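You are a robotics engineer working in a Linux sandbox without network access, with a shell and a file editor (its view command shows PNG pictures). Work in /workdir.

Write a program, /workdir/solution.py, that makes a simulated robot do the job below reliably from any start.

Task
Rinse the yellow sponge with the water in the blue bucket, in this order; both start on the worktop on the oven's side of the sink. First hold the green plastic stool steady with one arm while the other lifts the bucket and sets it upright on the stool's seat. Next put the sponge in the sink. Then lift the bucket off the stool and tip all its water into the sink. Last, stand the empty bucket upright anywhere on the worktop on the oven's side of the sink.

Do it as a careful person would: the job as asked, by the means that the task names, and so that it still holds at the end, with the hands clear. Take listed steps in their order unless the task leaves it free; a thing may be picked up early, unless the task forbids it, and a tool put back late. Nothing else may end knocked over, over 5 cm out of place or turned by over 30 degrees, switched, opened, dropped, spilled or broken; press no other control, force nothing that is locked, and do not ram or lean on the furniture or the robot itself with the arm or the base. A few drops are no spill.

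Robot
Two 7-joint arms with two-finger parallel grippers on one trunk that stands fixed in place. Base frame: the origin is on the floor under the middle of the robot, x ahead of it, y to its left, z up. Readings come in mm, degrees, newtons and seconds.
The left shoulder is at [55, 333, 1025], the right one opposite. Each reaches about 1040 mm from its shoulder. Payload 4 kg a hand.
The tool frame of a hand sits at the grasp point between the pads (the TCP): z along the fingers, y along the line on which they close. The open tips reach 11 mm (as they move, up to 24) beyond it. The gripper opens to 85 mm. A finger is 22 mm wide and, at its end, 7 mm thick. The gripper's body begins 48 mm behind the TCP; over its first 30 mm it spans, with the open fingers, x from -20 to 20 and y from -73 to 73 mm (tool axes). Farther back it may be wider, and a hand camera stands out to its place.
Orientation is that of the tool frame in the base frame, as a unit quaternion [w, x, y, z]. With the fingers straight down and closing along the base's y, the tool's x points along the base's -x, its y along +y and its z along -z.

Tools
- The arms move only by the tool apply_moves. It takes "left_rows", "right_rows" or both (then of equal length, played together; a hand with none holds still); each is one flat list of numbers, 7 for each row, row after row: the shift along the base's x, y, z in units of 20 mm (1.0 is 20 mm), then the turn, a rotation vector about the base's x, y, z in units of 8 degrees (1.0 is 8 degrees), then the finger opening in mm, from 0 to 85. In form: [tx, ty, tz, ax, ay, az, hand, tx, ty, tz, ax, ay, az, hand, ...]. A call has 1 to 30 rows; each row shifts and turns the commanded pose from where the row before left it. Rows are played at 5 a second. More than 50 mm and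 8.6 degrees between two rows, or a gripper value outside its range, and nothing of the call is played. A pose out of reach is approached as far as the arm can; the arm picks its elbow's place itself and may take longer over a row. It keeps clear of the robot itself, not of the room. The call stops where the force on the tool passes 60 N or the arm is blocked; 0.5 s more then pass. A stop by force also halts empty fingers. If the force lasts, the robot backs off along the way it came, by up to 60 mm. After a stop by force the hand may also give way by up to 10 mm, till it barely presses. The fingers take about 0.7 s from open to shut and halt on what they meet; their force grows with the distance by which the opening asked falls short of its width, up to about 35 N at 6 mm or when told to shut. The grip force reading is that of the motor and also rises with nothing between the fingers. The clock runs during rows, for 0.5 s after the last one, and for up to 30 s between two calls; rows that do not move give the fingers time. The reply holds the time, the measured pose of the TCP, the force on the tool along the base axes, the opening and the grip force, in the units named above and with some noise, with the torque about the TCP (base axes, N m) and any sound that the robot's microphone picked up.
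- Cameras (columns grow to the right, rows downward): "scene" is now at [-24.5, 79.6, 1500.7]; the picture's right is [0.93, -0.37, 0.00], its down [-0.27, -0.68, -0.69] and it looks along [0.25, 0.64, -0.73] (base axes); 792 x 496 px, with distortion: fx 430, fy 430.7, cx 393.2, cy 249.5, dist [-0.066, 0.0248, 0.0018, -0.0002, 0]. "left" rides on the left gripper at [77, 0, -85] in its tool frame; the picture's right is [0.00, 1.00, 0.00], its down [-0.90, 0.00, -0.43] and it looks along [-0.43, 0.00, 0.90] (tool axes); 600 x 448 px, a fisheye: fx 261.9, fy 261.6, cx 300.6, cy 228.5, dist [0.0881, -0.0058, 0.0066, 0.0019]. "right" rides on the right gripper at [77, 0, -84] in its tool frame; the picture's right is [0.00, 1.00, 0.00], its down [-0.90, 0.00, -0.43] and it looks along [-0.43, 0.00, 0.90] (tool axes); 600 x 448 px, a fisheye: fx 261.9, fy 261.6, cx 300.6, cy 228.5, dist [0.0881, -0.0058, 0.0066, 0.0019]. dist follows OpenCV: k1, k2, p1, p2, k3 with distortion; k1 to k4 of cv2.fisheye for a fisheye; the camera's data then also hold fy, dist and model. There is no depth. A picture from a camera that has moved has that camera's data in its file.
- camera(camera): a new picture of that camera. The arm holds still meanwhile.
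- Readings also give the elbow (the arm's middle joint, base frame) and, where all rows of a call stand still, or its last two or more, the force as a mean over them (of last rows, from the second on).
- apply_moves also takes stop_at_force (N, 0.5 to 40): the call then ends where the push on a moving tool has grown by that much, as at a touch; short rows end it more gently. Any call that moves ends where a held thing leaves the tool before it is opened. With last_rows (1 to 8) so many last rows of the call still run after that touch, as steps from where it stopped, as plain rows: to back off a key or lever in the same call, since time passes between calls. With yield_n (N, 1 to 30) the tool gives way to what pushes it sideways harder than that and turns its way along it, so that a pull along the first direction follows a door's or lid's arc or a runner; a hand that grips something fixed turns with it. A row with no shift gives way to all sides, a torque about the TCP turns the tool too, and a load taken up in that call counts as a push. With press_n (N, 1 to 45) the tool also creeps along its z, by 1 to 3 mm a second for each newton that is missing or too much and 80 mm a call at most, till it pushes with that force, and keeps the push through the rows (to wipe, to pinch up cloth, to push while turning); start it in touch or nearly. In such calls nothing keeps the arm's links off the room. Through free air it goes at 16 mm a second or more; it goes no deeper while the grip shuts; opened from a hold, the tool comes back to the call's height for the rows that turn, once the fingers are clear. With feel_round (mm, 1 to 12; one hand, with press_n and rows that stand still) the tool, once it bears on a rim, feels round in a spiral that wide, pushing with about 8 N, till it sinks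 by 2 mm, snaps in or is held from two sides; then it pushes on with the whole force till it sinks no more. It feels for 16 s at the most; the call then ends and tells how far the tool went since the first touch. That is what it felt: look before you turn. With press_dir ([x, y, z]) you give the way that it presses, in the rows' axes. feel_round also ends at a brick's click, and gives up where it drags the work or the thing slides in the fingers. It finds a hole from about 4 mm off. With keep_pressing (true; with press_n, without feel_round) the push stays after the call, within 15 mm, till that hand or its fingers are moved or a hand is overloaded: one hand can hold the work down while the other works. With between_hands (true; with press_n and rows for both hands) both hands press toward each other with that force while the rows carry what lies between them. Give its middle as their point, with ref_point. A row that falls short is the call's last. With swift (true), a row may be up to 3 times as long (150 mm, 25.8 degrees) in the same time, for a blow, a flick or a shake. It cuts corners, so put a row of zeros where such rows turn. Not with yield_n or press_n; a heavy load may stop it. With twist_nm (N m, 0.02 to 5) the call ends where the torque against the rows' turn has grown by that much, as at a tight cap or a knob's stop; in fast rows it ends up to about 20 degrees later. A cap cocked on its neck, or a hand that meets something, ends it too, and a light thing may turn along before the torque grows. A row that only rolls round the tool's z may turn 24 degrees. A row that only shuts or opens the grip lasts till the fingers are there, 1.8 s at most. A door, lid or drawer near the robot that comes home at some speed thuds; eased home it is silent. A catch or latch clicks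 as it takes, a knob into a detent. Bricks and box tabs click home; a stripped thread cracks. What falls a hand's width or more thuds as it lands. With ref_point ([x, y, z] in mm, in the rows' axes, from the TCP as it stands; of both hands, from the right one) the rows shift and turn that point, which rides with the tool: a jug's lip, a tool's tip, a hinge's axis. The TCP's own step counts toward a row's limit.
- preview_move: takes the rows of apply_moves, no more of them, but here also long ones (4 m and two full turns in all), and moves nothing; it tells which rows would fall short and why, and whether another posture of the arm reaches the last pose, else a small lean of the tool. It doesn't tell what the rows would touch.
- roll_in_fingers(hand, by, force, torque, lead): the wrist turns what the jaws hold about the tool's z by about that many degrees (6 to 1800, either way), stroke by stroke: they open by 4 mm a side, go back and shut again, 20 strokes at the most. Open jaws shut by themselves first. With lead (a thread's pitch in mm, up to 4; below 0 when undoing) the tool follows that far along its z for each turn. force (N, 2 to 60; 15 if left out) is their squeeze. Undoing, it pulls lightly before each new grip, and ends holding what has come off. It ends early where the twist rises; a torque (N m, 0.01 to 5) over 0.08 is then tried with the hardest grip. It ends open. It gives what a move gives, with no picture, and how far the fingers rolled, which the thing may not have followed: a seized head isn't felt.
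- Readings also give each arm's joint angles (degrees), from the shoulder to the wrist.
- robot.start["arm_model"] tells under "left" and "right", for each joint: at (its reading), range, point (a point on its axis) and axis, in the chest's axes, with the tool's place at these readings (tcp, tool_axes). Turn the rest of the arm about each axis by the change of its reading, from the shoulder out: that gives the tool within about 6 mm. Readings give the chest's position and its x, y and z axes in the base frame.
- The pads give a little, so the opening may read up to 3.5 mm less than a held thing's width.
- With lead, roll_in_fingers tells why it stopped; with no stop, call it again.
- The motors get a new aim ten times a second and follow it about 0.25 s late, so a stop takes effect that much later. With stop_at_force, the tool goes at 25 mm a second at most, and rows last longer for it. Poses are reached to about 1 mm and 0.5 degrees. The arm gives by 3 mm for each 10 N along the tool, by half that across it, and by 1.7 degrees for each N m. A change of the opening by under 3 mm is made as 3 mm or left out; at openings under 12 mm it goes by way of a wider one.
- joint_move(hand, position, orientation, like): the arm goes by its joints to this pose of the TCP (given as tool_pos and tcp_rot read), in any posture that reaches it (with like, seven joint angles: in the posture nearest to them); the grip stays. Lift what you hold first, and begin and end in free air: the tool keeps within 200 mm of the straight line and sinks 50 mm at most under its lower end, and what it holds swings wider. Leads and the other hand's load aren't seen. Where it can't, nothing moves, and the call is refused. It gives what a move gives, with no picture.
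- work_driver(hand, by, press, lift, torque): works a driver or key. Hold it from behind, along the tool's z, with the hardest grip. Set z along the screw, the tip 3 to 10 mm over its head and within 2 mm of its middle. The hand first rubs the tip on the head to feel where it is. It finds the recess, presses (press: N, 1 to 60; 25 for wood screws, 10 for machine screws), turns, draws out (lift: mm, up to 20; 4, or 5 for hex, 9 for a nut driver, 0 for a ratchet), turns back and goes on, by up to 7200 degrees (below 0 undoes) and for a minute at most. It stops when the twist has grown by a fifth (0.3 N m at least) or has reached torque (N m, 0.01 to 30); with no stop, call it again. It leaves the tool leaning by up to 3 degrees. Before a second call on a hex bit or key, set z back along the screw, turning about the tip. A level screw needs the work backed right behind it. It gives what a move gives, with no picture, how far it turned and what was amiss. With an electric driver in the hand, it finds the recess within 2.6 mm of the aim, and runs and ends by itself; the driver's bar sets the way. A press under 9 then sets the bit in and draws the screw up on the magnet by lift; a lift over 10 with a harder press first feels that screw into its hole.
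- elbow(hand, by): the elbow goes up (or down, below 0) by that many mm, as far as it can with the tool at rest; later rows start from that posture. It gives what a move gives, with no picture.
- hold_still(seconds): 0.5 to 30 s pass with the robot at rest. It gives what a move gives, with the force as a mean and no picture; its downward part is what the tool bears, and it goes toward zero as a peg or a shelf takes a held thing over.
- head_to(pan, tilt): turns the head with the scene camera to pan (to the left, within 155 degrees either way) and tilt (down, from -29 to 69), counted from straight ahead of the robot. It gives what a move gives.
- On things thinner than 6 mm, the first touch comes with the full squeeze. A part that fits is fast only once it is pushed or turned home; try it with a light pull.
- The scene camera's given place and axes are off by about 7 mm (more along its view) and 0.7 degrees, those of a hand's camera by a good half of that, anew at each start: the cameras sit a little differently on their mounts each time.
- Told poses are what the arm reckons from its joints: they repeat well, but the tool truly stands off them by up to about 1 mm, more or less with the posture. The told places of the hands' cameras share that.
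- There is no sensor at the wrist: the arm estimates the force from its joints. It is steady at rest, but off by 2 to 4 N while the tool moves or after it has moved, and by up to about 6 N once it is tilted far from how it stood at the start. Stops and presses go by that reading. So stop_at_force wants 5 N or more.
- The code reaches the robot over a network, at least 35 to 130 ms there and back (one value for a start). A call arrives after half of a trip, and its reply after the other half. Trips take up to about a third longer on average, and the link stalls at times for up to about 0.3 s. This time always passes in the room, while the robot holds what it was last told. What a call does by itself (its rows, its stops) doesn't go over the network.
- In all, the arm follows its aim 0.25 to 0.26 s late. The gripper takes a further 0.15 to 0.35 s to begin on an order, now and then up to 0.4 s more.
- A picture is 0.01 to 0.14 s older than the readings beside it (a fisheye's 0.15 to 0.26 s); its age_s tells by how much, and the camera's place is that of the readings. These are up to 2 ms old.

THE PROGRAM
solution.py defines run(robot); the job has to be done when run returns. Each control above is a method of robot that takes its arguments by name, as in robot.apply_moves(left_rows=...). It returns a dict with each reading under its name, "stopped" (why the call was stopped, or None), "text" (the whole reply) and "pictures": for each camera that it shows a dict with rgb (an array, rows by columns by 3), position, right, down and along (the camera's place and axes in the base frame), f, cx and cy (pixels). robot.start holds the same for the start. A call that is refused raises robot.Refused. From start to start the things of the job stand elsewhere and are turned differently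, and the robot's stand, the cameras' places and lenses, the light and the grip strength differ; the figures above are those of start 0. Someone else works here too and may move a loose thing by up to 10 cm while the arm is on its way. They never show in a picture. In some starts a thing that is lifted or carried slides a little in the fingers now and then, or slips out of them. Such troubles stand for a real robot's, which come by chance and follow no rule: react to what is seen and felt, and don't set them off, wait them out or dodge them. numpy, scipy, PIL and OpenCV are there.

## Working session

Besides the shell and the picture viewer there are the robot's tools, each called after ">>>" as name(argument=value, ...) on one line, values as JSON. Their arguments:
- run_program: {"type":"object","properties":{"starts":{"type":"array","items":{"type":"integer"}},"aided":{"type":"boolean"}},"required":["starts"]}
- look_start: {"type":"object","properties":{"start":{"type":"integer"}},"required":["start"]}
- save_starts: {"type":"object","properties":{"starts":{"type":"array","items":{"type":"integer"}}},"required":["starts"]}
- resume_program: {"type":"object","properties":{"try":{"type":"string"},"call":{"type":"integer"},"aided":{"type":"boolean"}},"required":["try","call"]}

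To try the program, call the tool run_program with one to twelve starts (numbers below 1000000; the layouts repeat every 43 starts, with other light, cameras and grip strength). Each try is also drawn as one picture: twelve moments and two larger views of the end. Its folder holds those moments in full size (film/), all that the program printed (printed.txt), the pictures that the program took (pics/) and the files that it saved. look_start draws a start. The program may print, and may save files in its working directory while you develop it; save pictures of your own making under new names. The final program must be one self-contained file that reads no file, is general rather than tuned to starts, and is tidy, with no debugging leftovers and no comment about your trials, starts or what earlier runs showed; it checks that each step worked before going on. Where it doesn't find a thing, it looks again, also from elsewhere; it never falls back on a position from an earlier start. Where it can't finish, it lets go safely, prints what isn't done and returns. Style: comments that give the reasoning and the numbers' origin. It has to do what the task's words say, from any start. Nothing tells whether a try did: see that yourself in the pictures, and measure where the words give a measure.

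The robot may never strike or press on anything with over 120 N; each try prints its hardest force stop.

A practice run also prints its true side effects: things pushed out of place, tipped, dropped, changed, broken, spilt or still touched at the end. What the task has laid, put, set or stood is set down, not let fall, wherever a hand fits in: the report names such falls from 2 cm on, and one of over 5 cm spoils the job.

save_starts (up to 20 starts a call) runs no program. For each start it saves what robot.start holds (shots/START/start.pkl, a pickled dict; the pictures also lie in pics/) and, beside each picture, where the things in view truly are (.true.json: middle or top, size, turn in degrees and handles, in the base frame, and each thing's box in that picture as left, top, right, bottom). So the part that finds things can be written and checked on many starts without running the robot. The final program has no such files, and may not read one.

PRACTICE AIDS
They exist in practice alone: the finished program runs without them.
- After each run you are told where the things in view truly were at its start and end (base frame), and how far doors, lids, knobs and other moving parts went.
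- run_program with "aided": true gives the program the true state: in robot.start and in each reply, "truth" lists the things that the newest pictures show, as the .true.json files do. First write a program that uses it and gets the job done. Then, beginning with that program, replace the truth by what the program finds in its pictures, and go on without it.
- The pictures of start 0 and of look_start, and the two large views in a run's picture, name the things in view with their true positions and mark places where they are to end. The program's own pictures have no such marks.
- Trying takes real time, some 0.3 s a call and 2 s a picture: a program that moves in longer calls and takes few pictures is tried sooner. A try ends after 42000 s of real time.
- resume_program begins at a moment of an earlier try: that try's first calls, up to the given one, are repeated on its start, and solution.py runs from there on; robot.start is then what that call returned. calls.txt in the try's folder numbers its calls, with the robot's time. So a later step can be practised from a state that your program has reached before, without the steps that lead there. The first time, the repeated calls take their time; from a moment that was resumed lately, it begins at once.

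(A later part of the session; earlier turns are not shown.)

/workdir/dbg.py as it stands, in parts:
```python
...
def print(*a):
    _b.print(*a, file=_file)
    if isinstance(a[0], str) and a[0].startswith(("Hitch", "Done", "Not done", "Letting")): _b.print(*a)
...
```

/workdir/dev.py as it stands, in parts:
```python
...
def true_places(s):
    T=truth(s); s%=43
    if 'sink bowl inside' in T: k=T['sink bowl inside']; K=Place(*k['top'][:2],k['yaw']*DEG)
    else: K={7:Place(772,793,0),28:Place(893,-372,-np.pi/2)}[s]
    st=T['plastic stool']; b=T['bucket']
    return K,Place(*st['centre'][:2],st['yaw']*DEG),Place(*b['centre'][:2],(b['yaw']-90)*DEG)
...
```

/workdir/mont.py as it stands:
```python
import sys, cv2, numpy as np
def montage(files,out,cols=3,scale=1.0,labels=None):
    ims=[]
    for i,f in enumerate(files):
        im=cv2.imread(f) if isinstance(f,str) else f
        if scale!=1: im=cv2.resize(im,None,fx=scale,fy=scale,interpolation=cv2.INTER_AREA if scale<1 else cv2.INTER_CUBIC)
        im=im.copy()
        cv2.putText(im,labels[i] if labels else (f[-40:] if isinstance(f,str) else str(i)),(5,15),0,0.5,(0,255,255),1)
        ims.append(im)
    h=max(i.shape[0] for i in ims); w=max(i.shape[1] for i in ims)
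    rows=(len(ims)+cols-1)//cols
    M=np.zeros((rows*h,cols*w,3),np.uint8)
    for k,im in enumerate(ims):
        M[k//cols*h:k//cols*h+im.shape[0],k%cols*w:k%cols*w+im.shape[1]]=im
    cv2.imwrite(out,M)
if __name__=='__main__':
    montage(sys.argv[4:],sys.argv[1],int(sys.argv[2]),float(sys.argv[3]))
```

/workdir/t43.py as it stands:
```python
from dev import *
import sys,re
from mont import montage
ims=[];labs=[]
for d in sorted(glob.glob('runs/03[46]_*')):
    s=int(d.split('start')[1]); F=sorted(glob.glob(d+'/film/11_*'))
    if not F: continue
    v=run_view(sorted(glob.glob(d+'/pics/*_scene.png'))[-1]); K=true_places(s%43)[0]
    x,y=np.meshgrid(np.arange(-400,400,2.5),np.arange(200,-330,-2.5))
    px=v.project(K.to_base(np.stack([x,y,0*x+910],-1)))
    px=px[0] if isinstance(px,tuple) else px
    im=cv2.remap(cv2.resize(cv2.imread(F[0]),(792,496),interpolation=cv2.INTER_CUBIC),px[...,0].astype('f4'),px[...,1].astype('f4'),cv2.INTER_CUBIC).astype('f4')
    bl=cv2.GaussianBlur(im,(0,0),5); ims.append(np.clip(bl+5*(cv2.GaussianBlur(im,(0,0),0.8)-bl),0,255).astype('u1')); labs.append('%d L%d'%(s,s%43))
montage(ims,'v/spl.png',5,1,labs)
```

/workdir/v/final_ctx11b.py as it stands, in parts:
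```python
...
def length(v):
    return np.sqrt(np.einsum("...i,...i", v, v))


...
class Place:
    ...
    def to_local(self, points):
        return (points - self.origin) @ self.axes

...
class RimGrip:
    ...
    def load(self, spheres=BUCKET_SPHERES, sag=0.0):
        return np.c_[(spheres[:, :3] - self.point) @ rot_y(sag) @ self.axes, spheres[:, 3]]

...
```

>>> run_program(starts=[338,314,321,336,312,325,343,301,310,303,330,327])

```text
start 338: the program ran to its end; ended at 691 s after 257 calls; force stops 0; side effects: none; picture: runs/037_start338/film.png
truly, at the start (base frame, mm): plastic stool middle [35.0, 604.0, 225.0], turned -162.0 degrees; bucket middle [449.0, 583.0, 1042.0], turned 32.0 degrees; green stool seat top [35.0, 604.0, 450.0], turned -162.0 degrees; sponge middle [725.0, 751.0, 926.0]; sink bowl inside top [543.0, 178.0, 740.0], turned -90.0 degrees; sink bowl middle [544.0, 178.0, 752.0], turned -90.0 degrees; bucket handle middle [519.0, 471.0, 1148.0], turned to 93.0 degrees (shut 93.0, open -93.0); tap spout middle [700.0, 178.0, 1182.0], turned to 0.0 degrees (shut 0.0, open 60.0); tap lever middle [778.0, 119.0, 982.0], turned to -0.0 degrees (shut 0.0, open 40.0)
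truly, at the end (base frame, mm): plastic stool middle [15.0, 611.0, 225.0], turned -155.0 degrees; bucket middle [506.0, 622.0, 1042.0], turned 32.0 degrees; green stool seat top [15.0, 611.0, 450.0], turned -155.0 degrees; sink bowl inside top [543.0, 178.0, 740.0], turned -90.0 degrees; sink bowl middle [544.0, 178.0, 752.0], turned -90.0 degrees; left baking unit sink cupboard door middle [277.0, 372.0, 443.0], turned to 0.0 degrees (shut 0.0, open 94.0)
truly, parts that move: bucket handle turns from 93 (shut) to -93 (open) degrees: 93 at the start, 84.8 to 93 on the way, 93 at the end; tap spout turns from 0 (shut) to 60 (open) degrees: 0 at the start, 0 to 0 on the way, 0 at the end; tap lever turns from 0 (shut) to 40 (open) degrees: -0 at the start, -0 to -0 on the way, -0 at the end; kitchen scale tare button slides from 0 (shut) to 2 (open) mm: -0 at the start, -0 to -0 on the way, -0 at the end; top baking unit drawer slides from 0 (shut) to 475 (open) mm: 0 at the start, 0 to 0 on the way, 0 at the end; bottom deck oven temperature dial turns from 0 (shut) to 270 (open) degrees: -0 at the start, -0 to -0 on the way, -0 at the end; left baking unit sink cupboard door turns from 0 (shut) to 94 (open) degrees: 0 at the start, 0 to 0 on the way, 0 at the end; right baking unit sink cupboard door turns from 0 (shut) to 94 (open) degrees: 0 at the start, 0 to 0 on the way, 0 at the end
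Done.

start 314: the program ran to its end; ended at 619 s after 230 calls; force stops 0; side effects: none; picture: runs/037_start314/film.png
truly, at the start (base frame, mm): plastic stool middle [5.0, 676.0, 225.0], turned 150.0 degrees; bucket middle [429.0, 812.0, 1042.0], turned -139.0 degrees; green stool seat top [5.0, 676.0, 450.0], turned 150.0 degrees; sponge middle [773.0, 894.0, 926.0]; sink bowl inside top [593.0, 328.0, 740.0], turned -90.0 degrees; sink bowl middle [595.0, 328.0, 752.0], turned -90.0 degrees; pastry brush middle [460.0, -220.0, 916.0], turned -178.0 degrees; tap spout middle [750.0, 328.0, 1182.0], turned to 0.0 degrees (shut 0.0, open 60.0)
truly, at the end (base frame, mm): plastic stool middle [13.0, 658.0, 225.0], turned 144.0 degrees; bucket middle [470.0, 778.0, 1042.0], turned -156.0 degrees; green stool seat top [13.0, 658.0, 450.0], turned 144.0 degrees; sink bowl inside top [593.0, 328.0, 740.0], turned -90.0 degrees; sink bowl middle [595.0, 328.0, 752.0], turned -90.0 degrees; left baking unit sink cupboard door middle [327.0, 522.0, 443.0], turned to 0.0 degrees (shut 0.0, open 94.0)
truly, parts that move: tap spout turns from 0 (shut) to 60 (open) degrees: 0 at the start, 0 to 0 on the way, 0 at the end; bucket handle turns from 93 (shut) to -93 (open) degrees: 93 at the start, 81.2 to 93 on the way, 93 at the end; left baking unit sink cupboard door turns from 0 (shut) to 94 (open) degrees: 0 at the start, 0 to 0 on the way, 0 at the end; top deck oven temperature dial turns from 0 (shut) to 270 (open) degrees: -0 at the start, -0 to -0 on the way, -0 at the end; top baking unit drawer slides from 0 (shut) to 475 (open) mm: 0 at the start, 0 to 0 on the way, 0 at the end; kitchen scale tare button slides from 0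 (shut) to 2 (open) mm: -0 at the start, -0 to -0 on the way, -0 at the end; second baking unit drawer slides from 0 (shut) to 475 (open) mm: 0 at the start, 0 to 0 on the way, 0 at the end; tap lever turns from 0 (shut) to 40 (open) degrees: -0 at the start, -0 to -0 on the way, -0 at the end
Done.

start 321: the program ran to its end; ended at 382 s after 157 calls; force stops 0; side effects: none; picture: runs/037_start321/film.png
truly, at the start (base frame, mm): plastic stool middle [467.0, -308.0, 225.0], turned -65.0 degrees; bucket middle [583.0, 385.0, 1042.0], turned 102.0 degrees; green stool seat top [467.0, -308.0, 450.0], turned -65.0 degrees; sponge middle [675.0, 682.0, 926.0]; sink bowl inside top [965.0, 156.0, 740.0], turned -45.0 degrees; sink bowl middle [966.0, 157.0, 752.0], turned -45.0 degrees; left baking unit worktop top [517.0, 597.0, 910.0], turned -45.0 degrees; kitchen scale tare button middle [211.0, 487.0, 929.0], slid to -0.0 (shut 0.0, open 2.0); bucket handle middle [713.0, 413.0, 1148.0], turned to 93.0 degrees (shut 93.0, open -93.0); kitchen scale middle [233.0, 587.0, 919.0], turned -45.0 degrees
truly, at the end (base frame, mm): plastic stool middle [466.0, -309.0, 225.0], turned -65.0 degrees; bucket middle [682.0, 450.0, 1042.0], turned 146.0 degrees; green stool seat top [466.0, -309.0, 450.0], turned -65.0 degrees; sink bowl inside top [965.0, 156.0, 740.0], turned -45.0 degrees; sink bowl middle [966.0, 157.0, 752.0], turned -45.0 degrees; left baking unit worktop top [517.0, 597.0, 910.0], turned -45.0 degrees; bucket handle middle [756.0, 559.0, 1148.0], turned to 93.0 degrees (shut 93.0, open -93.0)
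truly, parts that move: kitchen scale tare button slides from 0 (shut) to 2 (open) mm: -0 at the start, -0 to -0 on the way, -0 at the end; bucket handle turns from 93 (shut) to -93 (open) degrees: 93 at the start, 81 to 93 on the way, 93 at the end; top baking unit drawer slides from 0 (shut) to 475 (open) mm: 0 at the start, 0 to 0 on the way, 0 at the end; second baking unit drawer slides from 0 (shut) to 475 (open) mm: 0 at the start, 0 to 0 on the way, 0 at the end; tap spout turns from 0 (shut) to 60 (open) degrees: 0 at the start, 0 to 0 on the way, 0 at the end; tap lever turns from 0 (shut) to 40 (open) degrees: -0 at the start, -0 to -0 on the way, -0 at the end; left baking unit sink cupboard door turns from 0 (shut) to 94 (open) degrees: 0 at the start, 0 to 0 on the way, 0 at the end
Done.

start 336: the program ran to its end; ended at 353 s after 154 calls; force stops 0; side effects: none; picture: runs/037_start336/film.png
truly, at the start (base frame, mm): plastic stool middle [465.0, -143.0, 225.0], turned 83.0 degrees; bucket middle [619.0, 486.0, 1042.0], turned 128.0 degrees; green stool seat top [465.0, -143.0, 450.0], turned 83.0 degrees; sink bowl inside top [965.0, 227.0, 740.0], turned -45.0 degrees; sink bowl middle [966.0, 228.0, 752.0], turned -45.0 degrees; left baking unit worktop top [517.0, 668.0, 910.0], turned -45.0 degrees; kitchen scale tare button middle [328.0, 554.0, 929.0], slid to -0.0 (shut 0.0, open 2.0); kitchen scale middle [350.0, 654.0, 919.0], turned -45.0 degrees
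truly, at the end (base frame, mm): plastic stool middle [468.0, -141.0, 225.0], turned 82.0 degrees; bucket middle [579.0, 445.0, 1042.0], turned 125.0 degrees; green stool seat top [468.0, -141.0, 450.0], turned 82.0 degrees; sink bowl inside top [965.0, 227.0, 740.0], turned -45.0 degrees; sink bowl middle [966.0, 228.0, 752.0], turned -45.0 degrees; left baking unit worktop top [517.0, 668.0, 910.0], turned -45.0 degrees; bucket handle middle [688.0, 522.0, 1148.0], turned to 93.0 degrees (shut 93.0, open -93.0); kitchen scale tare button middle [328.0, 554.0, 929.0], slid to -0.0 (shut 0.0, open 2.0)
truly, parts that move: kitchen scale tare button slides from 0 (shut) to 2 (open) mm: -0 at the start, -0 to -0 on the way, -0 at the end; bucket handle turns from 93 (shut) to -93 (open) degrees: 93 at the start, 82 to 93 on the way, 93 at the end; tap spout turns from 0 (shut) to 60 (open) degrees: 0 at the start, 0 to 0 on the way, 0 at the end; left baking unit sink cupboard door turns from 0 (shut) to 94 (open) degrees: 0 at the start, 0 to 0 on the way, 0 at the end; top baking unit drawer slides from 0 (shut) to 475 (open) mm: 0 at the start, 0 to 0 on the way, 0 at the end; tap lever turns from 0 (shut) to 40 (open) degrees: -0 at the start, -0 to -0 on the way, -0 at the end
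Done.

start 312: the program ran to its end; ended at 382 s after 156 calls; force stops 0; side effects: none; picture: runs/037_start312/film.png
truly, at the start (base frame, mm): plastic stool middle [492.0, 181.0, 225.0], turned 84.0 degrees; bucket middle [403.0, 660.0, 1042.0], turned 99.0 degrees; green stool seat top [492.0, 181.0, 450.0], turned 84.0 degrees; sponge middle [306.0, 956.0, 926.0]; sink bowl middle [822.0, 844.0, 752.0], turned 0.0 degrees; left baking unit worktop top [194.0, 838.0, 910.0], turned 0.0 degrees; kitchen scale tare button middle [146.0, 624.0, 929.0], slid to -0.0 (shut 0.0, open 2.0); bucket handle middle [534.0, 680.0, 1148.0], turned to 93.0 degrees (shut 93.0, open -93.0)
truly, at the end (base frame, mm): plastic stool middle [499.0, 181.0, 225.0], turned 84.0 degrees; bucket middle [394.0, 749.0, 1042.0], turned -142.0 degrees; green stool seat top [499.0, 181.0, 450.0], turned 84.0 degrees; sink bowl inside top [822.0, 843.0, 740.0], turned 0.0 degrees; sink bowl middle [822.0, 844.0, 752.0], turned 0.0 degrees; bucket handle middle [312.0, 853.0, 1148.0], turned to 93.0 degrees (shut 93.0, open -93.0)
truly, parts that move: kitchen scale tare button slides from 0 (shut) to 2 (open) mm: -0 at the start, -0 to -0 on the way, -0 at the end; bucket handle turns from 93 (shut) to -93 (open) degrees: 93 at the start, 85.1 to 93 on the way, 93 at the end; tap spout turns from 0 (shut) to 60 (open) degrees: 0 at the start, 0 to 0 on the way, 0 at the end; left baking unit sink cupboard door turns from 0 (shut) to 94 (open) degrees: 0 at the start, 0 to 0 on the way, 0 at the end; top baking unit drawer slides from 0 (shut) to 475 (open) mm: 0 at the start, 0 to 0 on the way, 0 at the end; second baking unit drawer slides from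 0 (shut) to 475 (open) mm: 0 at the start, 0 to 0 on the way, 0 at the end; tap lever turns from 0 (shut) to 40 (open) degrees: -0 at the start, -0 to -0 on the way, -0 at the end
Done.

start 325: the program ran to its end; ended at 380 s after 162 calls; force stops 0; side effects: none; picture: runs/037_start325/film.png
truly, at the start (base frame, mm): plastic stool middle [441.0, -120.0, 225.0], turned -94.0 degrees; bucket middle [581.0, 513.0, 1042.0], turned -50.0 degrees; green stool seat top [441.0, -120.0, 450.0], turned -94.0 degrees; sponge middle [762.0, 658.0, 926.0]; sink bowl inside top [965.0, 156.0, 740.0], turned -45.0 degrees; sink bowl middle [966.0, 157.0, 752.0], turned -45.0 degrees; left baking unit worktop top [517.0, 597.0, 910.0], turned -45.0 degrees; bucket handle middle [480.0, 426.0, 1148.0], turned to 93.0 degrees (shut 93.0, open -93.0); kitchen scale tare button middle [308.0, 583.0, 929.0], slid to -0.0 (shut 0.0, open 2.0); kitchen scale middle [330.0, 683.0, 919.0], turned -45.0 degrees; top baking unit drawer middle [446.0, 579.0, 787.0], slid to 0.0 (shut 0.0, open 475.0)
truly, at the end (base frame, mm): plastic stool middle [442.0, -126.0, 225.0], turned -98.0 degrees; bucket middle [634.0, 509.0, 1042.0], turned -20.0 degrees; green stool seat top [442.0, -126.0, 450.0], turned -98.0 degrees; sink bowl inside top [965.0, 156.0, 740.0], turned -45.0 degrees; sink bowl middle [966.0, 157.0, 752.0], turned -45.0 degrees; left baking unit worktop top [517.0, 597.0, 910.0], turned -45.0 degrees; bucket handle middle [589.0, 384.0, 1148.0], turned to 93.0 degrees (shut 93.0, open -93.0)
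truly, parts that move: bucket handle turns from 93 (shut) to -93 (open) degrees: 93 at the start, 80.4 to 93 on the way, 93 at the end; kitchen scale tare button slides from 0 (shut) to 2 (open) mm: -0 at the start, -0 to -0 on the way, -0 at the end; top baking unit drawer slides from 0 (shut) to 475 (open) mm: 0 at the start, 0 to 0 on the way, 0 at the end; left baking unit sink cupboard door turns from 0 (shut) to 94 (open) degrees: 0 at the start, 0 to 0 on the way, 0 at the end; tap spout turns from 0 (shut) to 60 (open) degrees: 0 at the start, 0 to 0 on the way, 0 at the end; second baking unit drawer slides from 0 (shut) to 475 (open) mm: 0 at the start, 0 to 0 on the way, 0 at the end; tap lever turns from 0 (shut) to 40 (open) degrees: -0 at the start, -0 to -0 on the way, -0 at the end
Done.

start 343: the program ran to its end; ended at 394 s after 166 calls; force stops 0; side effects: none; picture: runs/037_start343/film.png
truly, at the start (base frame, mm): plastic stool middle [494.0, -62.0, 225.0], turned -42.0 degrees; bucket middle [492.0, 387.0, 1042.0], turned 15.0 degrees; green stool seat top [494.0, -62.0, 450.0], turned -42.0 degrees; sink bowl inside top [965.0, 156.0, 740.0], turned -45.0 degrees; sink bowl middle [966.0, 157.0, 752.0], turned -45.0 degrees; left baking unit worktop top [517.0, 597.0, 910.0], turned -45.0 degrees; bucket handle middle [527.0, 259.0, 1148.0], turned to 93.0 degrees (shut 93.0, open -93.0); kitchen scale tare button middle [292.0, 568.0, 929.0], slid to -0.0 (shut 0.0, open 2.0); kitchen scale middle [314.0, 668.0, 919.0], turned -45.0 degrees
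truly, at the end (base frame, mm): plastic stool middle [484.0, -60.0, 225.0], turned -40.0 degrees; bucket middle [616.0, 504.0, 1042.0], turned 23.0 degrees; sink bowl inside top [965.0, 156.0, 740.0], turned -45.0 degrees; sink bowl middle [966.0, 157.0, 752.0], turned -45.0 degrees; left baking unit worktop top [517.0, 597.0, 910.0], turned -45.0 degrees; bucket handle middle [668.0, 382.0, 1148.0], turned to 93.0 degrees (shut 93.0, open -93.0)
truly, parts that move: bucket handle turns from 93 (shut) to -93 (open) degrees: 93 at the start, 86.3 to 93 on the way, 93 at the end; kitchen scale tare button slides from 0 (shut) to 2 (open) mm: -0 at the start, -0 to -0 on the way, -0 at the end; left baking unit sink cupboard door turns from 0 (shut) to 94 (open) degrees: 0 at the start, 0 to 0 on the way, 0 at the end; top baking unit drawer slides from 0 (shut) to 475 (open) mm: 0 at the start, 0 to 0 on the way, 0 at the end; right baking unit sink cupboard door turns from 0 (shut) to 94 (open) degrees: 0 at the start, 0 to 0 on the way, 0 at the end; second baking unit drawer slides from 0 (shut) to 475 (open) mm: 0 at the start, 0 to 0 on the way, 0 at the end; tap spout turns from 0 (shut) to 60 (open) degrees: 0 at the start, 0 to 0 on the way, 0 at the end; tap lever turns from 0 (shut) to 40 (open) degrees: -0 at the start, -0 to -0 on the way, -0 at the end
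Done.

start 301: the program ran to its end; ended at 304 s after 146 calls; force stops 0; side effects: none; picture: runs/037_start301/film.png
truly, at the start (base frame, mm): plastic stool middle [555.0, 163.0, 225.0], turned -11.0 degrees; bucket middle [147.0, 628.0, 1042.0], turned -140.0 degrees; green stool seat top [555.0, 163.0, 450.0], turned -11.0 degrees; sink bowl inside top [622.0, 793.0, 740.0], turned 0.0 degrees; sink bowl middle [622.0, 794.0, 752.0], turned 0.0 degrees; left baking unit worktop top [-6.0, 788.0, 910.0], turned 0.0 degrees; bucket handle middle [61.0, 729.0, 1148.0], turned to 93.0 degrees (shut 93.0, open -93.0)
truly, at the end (base frame, mm): plastic stool middle [559.0, 157.0, 225.0], turned -13.0 degrees; bucket middle [205.0, 769.0, 1042.0], turned -140.0 degrees; sink bowl inside top [622.0, 793.0, 740.0], turned 0.0 degrees; sink bowl middle [622.0, 794.0, 752.0], turned 0.0 degrees; left baking unit worktop top [-6.0, 788.0, 910.0], turned 0.0 degrees; bucket handle middle [120.0, 870.0, 1148.0], turned to 93.0 degrees (shut 93.0, open -93.0)
truly, parts that move: bucket handle turns from 93 (shut) to -93 (open) degrees: 93 at the start, 83.7 to 93 on the way, 93 at the end; tap spout turns from 0 (shut) to 60 (open) degrees: 0 at the start, 0 to 0 on the way, 0 at the end; left baking unit sink cupboard door turns from 0 (shut) to 94 (open) degrees: 0 at the start, 0 to 0 on the way, 0 at the end; right baking unit sink cupboard door turns from 0 (shut) to 94 (open) degrees: 0 at the start, 0 to 0 on the way, 0 at the end; top baking unit drawer slides from 0 (shut) to 475 (open) mm: 0 at the start, 0 to 0 on the way, 0 at the end; second baking unit drawer slides from 0 (shut) to 475 (open) mm: 0 at the start,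 0 to 0 on the way, 0 at the end; tap lever turns from 0 (shut) to 40 (open) degrees: -0 at the start, -0 to -0 on the way, -0 at the end
Done.

start 310: the program ran to its end; ended at 363 s after 145 calls; force stops 0; side effects: none; picture: runs/037_start310/film.png
truly, at the start (base frame, mm): plastic stool middle [414.0, -240.0, 225.0], turned -13.0 degrees; bucket middle [403.0, 472.0, 1042.0], turned -135.0 degrees; green stool seat top [414.0, -240.0, 450.0], turned -13.0 degrees; sponge middle [653.0, 643.0, 926.0]; sink bowl inside top [895.0, 227.0, 740.0], turned -45.0 degrees; sink bowl middle [896.0, 228.0, 752.0], turned -45.0 degrees; bucket handle middle [309.0, 566.0, 1148.0], turned to 93.0 degrees (shut 93.0, open -93.0); kitchen scale middle [244.0, 689.0, 919.0], turned -45.0 degrees; top baking unit drawer middle [375.0, 650.0, 787.0], slid to 0.0 (shut 0.0, open 475.0); steel mixing bowl middle [449.0, 866.0, 965.0], turned 135.0 degrees
truly, at the end (base frame, mm): plastic stool middle [416.0, -243.0, 225.0], turned -14.0 degrees; bucket middle [565.0, 497.0, 1042.0], turned -151.0 degrees; green stool seat top [416.0, -243.0, 450.0], turned -14.0 degrees; sink bowl inside top [895.0, 227.0, 740.0], turned -45.0 degrees; sink bowl middle [896.0, 228.0, 752.0], turned -45.0 degrees; left baking unit worktop top [447.0, 668.0, 910.0], turned -45.0 degrees; bucket handle middle [501.0, 613.0, 1148.0], turned to 93.0 degrees (shut 93.0, open -93.0)
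truly, parts that move: bucket handle turns from 93 (shut) to -93 (open) degrees: 93 at the start, 82.3 to 93 on the way, 93 at the end; top baking unit drawer slides from 0 (shut) to 475 (open) mm: 0 at the start, 0 to 0 on the way, 0 at the end; left baking unit sink cupboard door turns from 0 (shut) to 94 (open) degrees: 0 at the start, 0 to 0 on the way, 0 at the end; tap spout turns from 0 (shut) to 60 (open) degrees: 0 at the start, 0 to 0 on the way, 0 at the end; tap lever turns from 0 (shut) to 40 (open) degrees: -0 at the start, -0 to -0 on the way, -0 at the end; kitchen scale tare button slides from 0 (shut) to 2 (open) mm: -0 at the start, -0 to -0 on the way, -0 at the end; second baking unit drawer slides from 0 (shut) to 475 (open) mm: 0 at the start, 0 to 0 on the way, 0 at the end
Done.

start 303: the program ran to its end; ended at 353 s after 156 calls; force stops 0; side effects: none; picture: runs/037_start303/film.png
truly, at the start (base frame, mm): plastic stool middle [140.0, -613.0, 225.0], turned -5.0 degrees; bucket middle [579.0, -174.0, 1042.0], turned 90.0 degrees; green stool seat top [140.0, -613.0, 450.0], turned -5.0 degrees; sponge middle [877.0, -274.0, 926.0]; sink bowl inside top [743.0, -622.0, 740.0], turned -90.0 degrees; sink bowl middle [745.0, -622.0, 752.0], turned -90.0 degrees; left baking unit worktop top [738.0, 7.0, 910.0], turned -90.0 degrees; kitchen scale tare button middle [524.0, 68.0, 929.0], slid to -0.0 (shut 0.0, open 2.0); bucket handle middle [712.0, -175.0, 1148.0], turned to 93.0 degrees (shut 93.0, open -93.0); kitchen scale middle [610.0, 123.0, 919.0], turned -90.0 degrees
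truly, at the end (base frame, mm): plastic stool middle [142.0, -619.0, 225.0], turned -6.0 degrees; bucket middle [587.0, -123.0, 1042.0], turned 62.0 degrees; green stool seat top [142.0, -619.0, 450.0], turned -6.0 degrees; sink bowl inside top [743.0, -622.0, 740.0], turned -90.0 degrees; sink bowl middle [745.0, -622.0, 752.0], turned -90.0 degrees; left baking unit worktop top [738.0, 7.0, 910.0], turned -90.0 degrees; left baking unit sink cupboard door middle [477.0, -428.0, 443.0], turned to 0.0 degrees (shut 0.0, open 94.0); bucket handle middle [704.0, -185.0, 1148.0], turned to 93.0 degrees (shut 93.0, open -93.0)
truly, parts that move: kitchen scale tare button slides from 0 (shut) to 2 (open) mm: -0 at the start, -0 to -0 on the way, -0 at the end; bucket handle turns from 93 (shut) to -93 (open) degrees: 93 at the start, 78.1 to 93 on the way, 93 at the end; tap spout turns from 0 (shut) to 60 (open) degrees: 0 at the start, 0 to 0 on the way, 0 at the end; tap lever turns from 0 (shut) to 40 (open) degrees: -0 at the start, -0 to -0 on the way, -0 at the end; right baking unit sink cupboard door turns from 0 (shut) to 94 (open) degrees: 0 at the start, 0 to 0 on the way, 0 at the end; left baking unit sink cupboard door turns from 0 (shut) to 94 (open) degrees: 0 at the start, 0 to 0 on the way, 0 at the end; top baking unit drawer slides from 0 (shut) to 475 (open) mm: 0 at the start, 0 to 0 on the way, 0 at the end
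Done.

start 330: the program ran to its end; ended at 398 s after 157 calls; force stops 0; side effects: none; picture: runs/037_start330/film.png
truly, at the start (base frame, mm): plastic stool middle [480.0, -177.0, 225.0], turned 141.0 degrees; bucket middle [741.0, -725.0, 1042.0], turned -93.0 degrees; green stool seat top [480.0, -177.0, 450.0], turned 141.0 degrees; sponge middle [528.0, -849.0, 926.0]; sink bowl inside top [128.0, -893.0, 740.0], turned 180.0 degrees; sink bowl middle [128.0, -894.0, 752.0], turned 180.0 degrees; bucket handle middle [608.0, -718.0, 1148.0], turned to 93.0 degrees (shut 93.0, open -93.0)
truly, at the end (base frame, mm): plastic stool middle [474.0, -178.0, 225.0], turned 139.0 degrees; bucket middle [559.0, -736.0, 1042.0], turned 114.0 degrees; green stool seat top [474.0, -178.0, 450.0], turned 139.0 degrees; sponge middle [89.0, -842.0, 756.0]; sink bowl inside top [128.0, -893.0, 740.0], turned 180.0 degrees; sink bowl middle [128.0, -894.0, 752.0], turned 180.0 degrees; bucket handle middle [680.0, -681.0, 1148.0], turned to 93.0 degrees (shut 93.0, open -93.0)
truly, parts that move: bucket handle turns from 93 (shut) to -93 (open) degrees: 93 at the start, 80 to 93 on the way, 93 at the end; top deck oven temperature dial turns from 0 (shut) to 270 (open) degrees: 0 at the start, 0 to 0 on the way, 0 at the end; bottom deck oven temperature dial turns from 0 (shut) to 270 (open) degrees: -0 at the start, -0 to -0 on the way, -0 at the end; kitchen scale tare button slides from 0 (shut) to 2 (open) mm: -0 at the start, -0 to -0 on the way, -0 at the end; top baking unit drawer slides from 0 (shut) to 475 (open) mm: 0 at the start, 0 to 0 on the way, 0 at the end; second baking unit drawer slides from 0 (shut) to 475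 (open) mm: 0 at the start, 0 to 0 on the way, 0 at the end; tap spout turns from 0 (shut) to 60 (open) degrees: 0 at the start, 0 to 0 on the way, 0 at the end; tap lever turns from 0 (shut) to 40 (open) degrees: -0 at the start, -0 to -0 on the way, -0 at the end
Done.

start 327: the program ran to its end; ended at 391 s after 176 calls; force stops 0; side effects: none; picture: runs/037_start327/film.png
truly, at the start (base frame, mm): plastic stool middle [484.0, 124.0, 225.0], turned -30.0 degrees; bucket middle [193.0, 615.0, 1042.0], turned 60.0 degrees; green stool seat top [484.0, 124.0, 450.0], turned -30.0 degrees; sponge middle [126.0, 1002.0, 926.0]; sink bowl inside top [622.0, 793.0, 740.0], turned 0.0 degrees; sink bowl middle [622.0, 794.0, 752.0], turned 0.0 degrees; left baking unit worktop top [-6.0, 788.0, 910.0], turned 0.0 degrees; bucket handle middle [308.0, 548.0, 1148.0], turned to 93.0 degrees (shut 93.0, open -93.0)
truly, at the end (base frame, mm): plastic stool middle [482.0, 125.0, 225.0], turned -29.0 degrees; bucket middle [194.0, 818.0, 1042.0], turned 57.0 degrees; green stool seat top [482.0, 125.0, 450.0], turned -29.0 degrees; sink bowl inside top [622.0, 793.0, 740.0], turned 0.0 degrees; sink bowl middle [622.0, 794.0, 752.0], turned 0.0 degrees; left baking unit worktop top [-6.0, 788.0, 910.0], turned 0.0 degrees; bucket handle middle [305.0, 746.0, 1148.0], turned to 93.0 degrees (shut 93.0, open -93.0)
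truly, parts that move: bucket handle turns from 93 (shut) to -93 (open) degrees: 93 at the start, 84.1 to 93 on the way, 93 at the end; kitchen scale tare button slides from 0 (shut) to 2 (open) mm: -0 at the start, -0 to -0 on the way, -0 at the end; left baking unit sink cupboard door turns from 0 (shut) to 94 (open) degrees: 0 at the start, 0 to 0 on the way, 0 at the end; tap spout turns from 0 (shut) to 60 (open) degrees: 0 at the start, 0 to 0 on the way, 0 at the end; top baking unit drawer slides from 0 (shut) to 475 (open) mm: 0 at the start, 0 to 0 on the way, 0 at the end; second baking unit drawer slides from 0 (shut) to 475 (open) mm: 0 at the start, 0 to 0 on the way, 0 at the end
Done.
```

```bash
cd /workdir && export OMP_NUM_THREADS=1; cmp solution.py v/final_ctx11b.py && cmp solution.py runs/037_start327/solution.py && echo same; sed -i "s/runs\/03\[46\]_\*/runs\/037_*/; s/'v\/spl.png',5/'v\/spl.png',4/" t43.py && python3 t43.py; python3 - <<'EOF'
from dev import *
from mont import montage
ims=[];labs=[];ims2=[];labs2=[]
end={338:(506,622),314:(470,778),321:(682,450),336:(579,445),312:(394,749),325:(634,509),343:(616,504),301:(205,769),310:(565,497),303:(587,-123),330:(559,-736),327:(194,818)}
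for d in sorted(glob.glob('runs/037_*')):
    s=int(d.split('start')[1]); K,S,B=true_places(s%43); e=np.array(end[s]+(0,))
    print(s,'bucket in sink frame',K.to_local(e)[:2])
    P=[(f,np.array(json.load(open(f[:-4]+'.json'))['position'])) for f in sorted(glob.glob(d+'/pics/*t.png'))]
    def blue(f): i=cv2.imread(f).astype(float); return np.mean(i[...,0]>1.35*i[...,2]+4)
    f=[f for f,p in P if p[2]>1250 and length(p[:2]-e[:2])<300 and blue(f)>0.05][-1]; ims.append(cv2.imread(f)[20:360,120:480]); labs.append(str(s))
    f=[f for f,p in P if p[2]<1200 and length(p[:2]-S.origin[:2])<330 and blue(f)>0.08][0]; ims2.append(cv2.imread(f)); labs2.append(str(s))
montage(ims,'v/ends.png',4,1,labs); montage(ims2,'v/onstool.png',4,0.6,labs2)
EOF
grep -n -i "start [0-9]\|trial\|earlier run\|debug\|truth\|open(" solution.py
```

```text
same
301 bucket in sink frame [-417.  -24.]
303 bucket in sink frame [-499. -156.]
310 bucket in sink frame [-424.  -42.]
312 bucket in sink frame [-428.  -94.]
314 bucket in sink frame [-450. -123.]
321 bucket in sink frame [-408.    8.]
325 bucket in sink frame [-484.   16.]
327 bucket in sink frame [-428.   25.]
330 bucket in sink frame [-431. -157.]
336 bucket in sink frame [-427. -119.]
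338 bucket in sink frame [-444.  -37.]
343 bucket in sink frame [-493.   -1.]
```

View /workdir/v/ends.png

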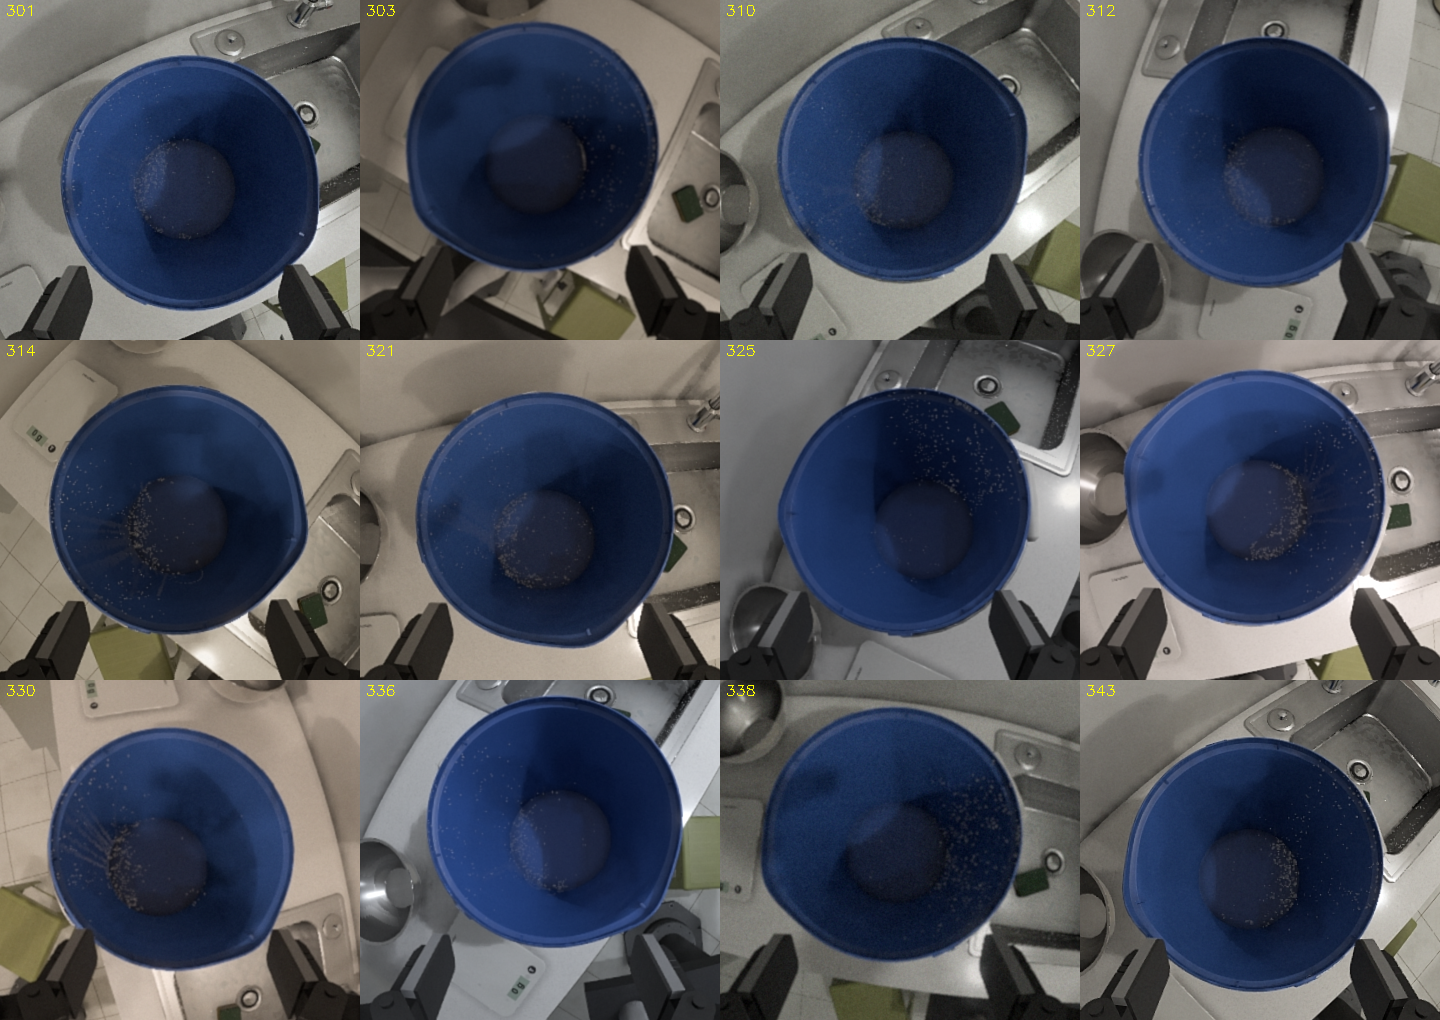

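View /workdir/v/spl.png

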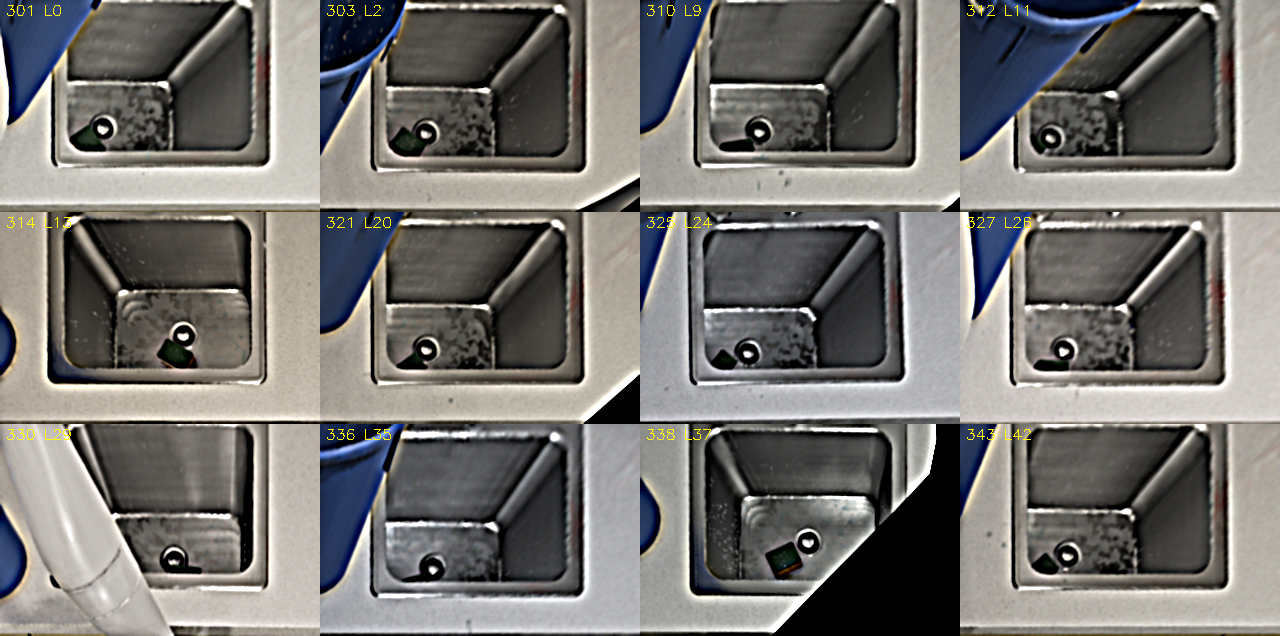

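View /workdir/v/onstool.png

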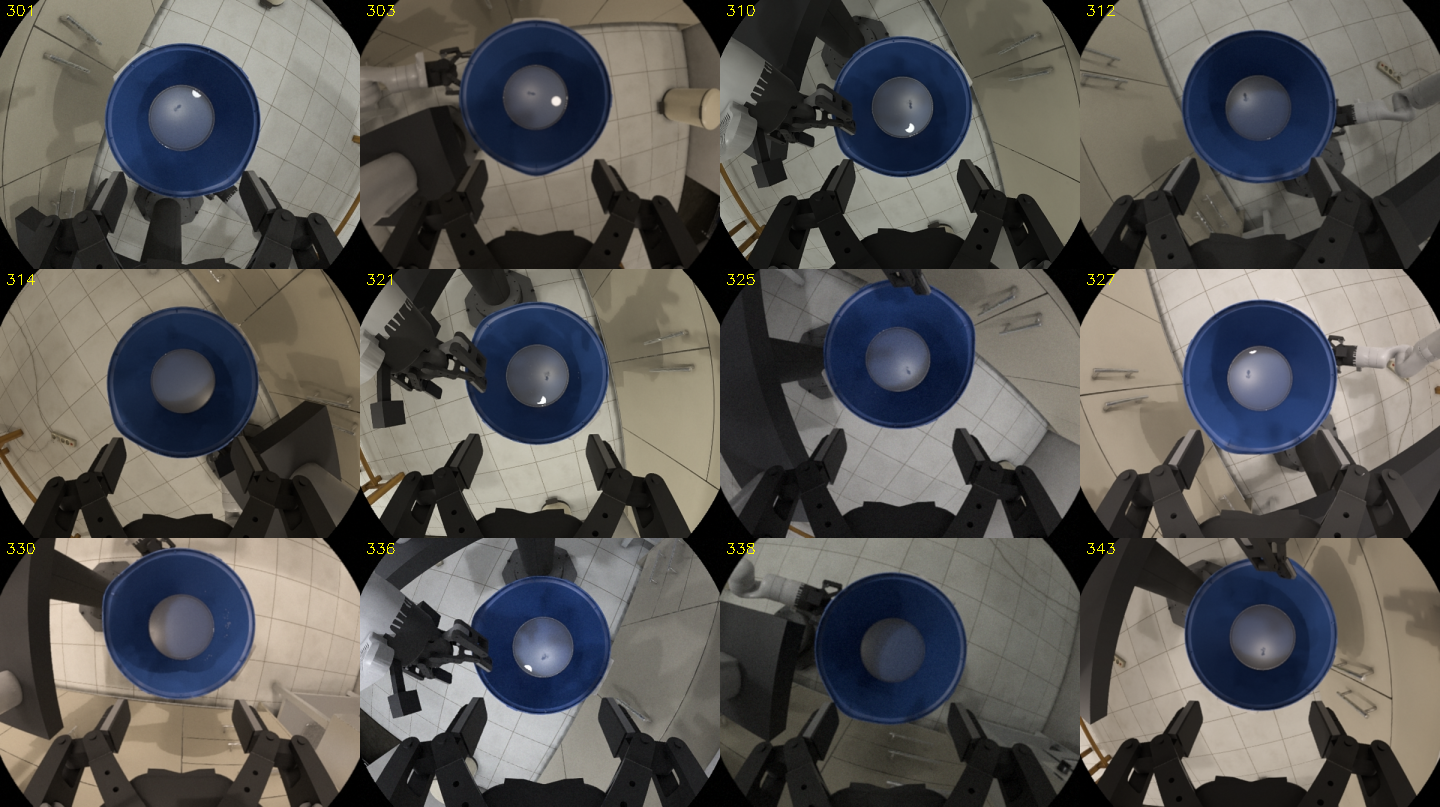

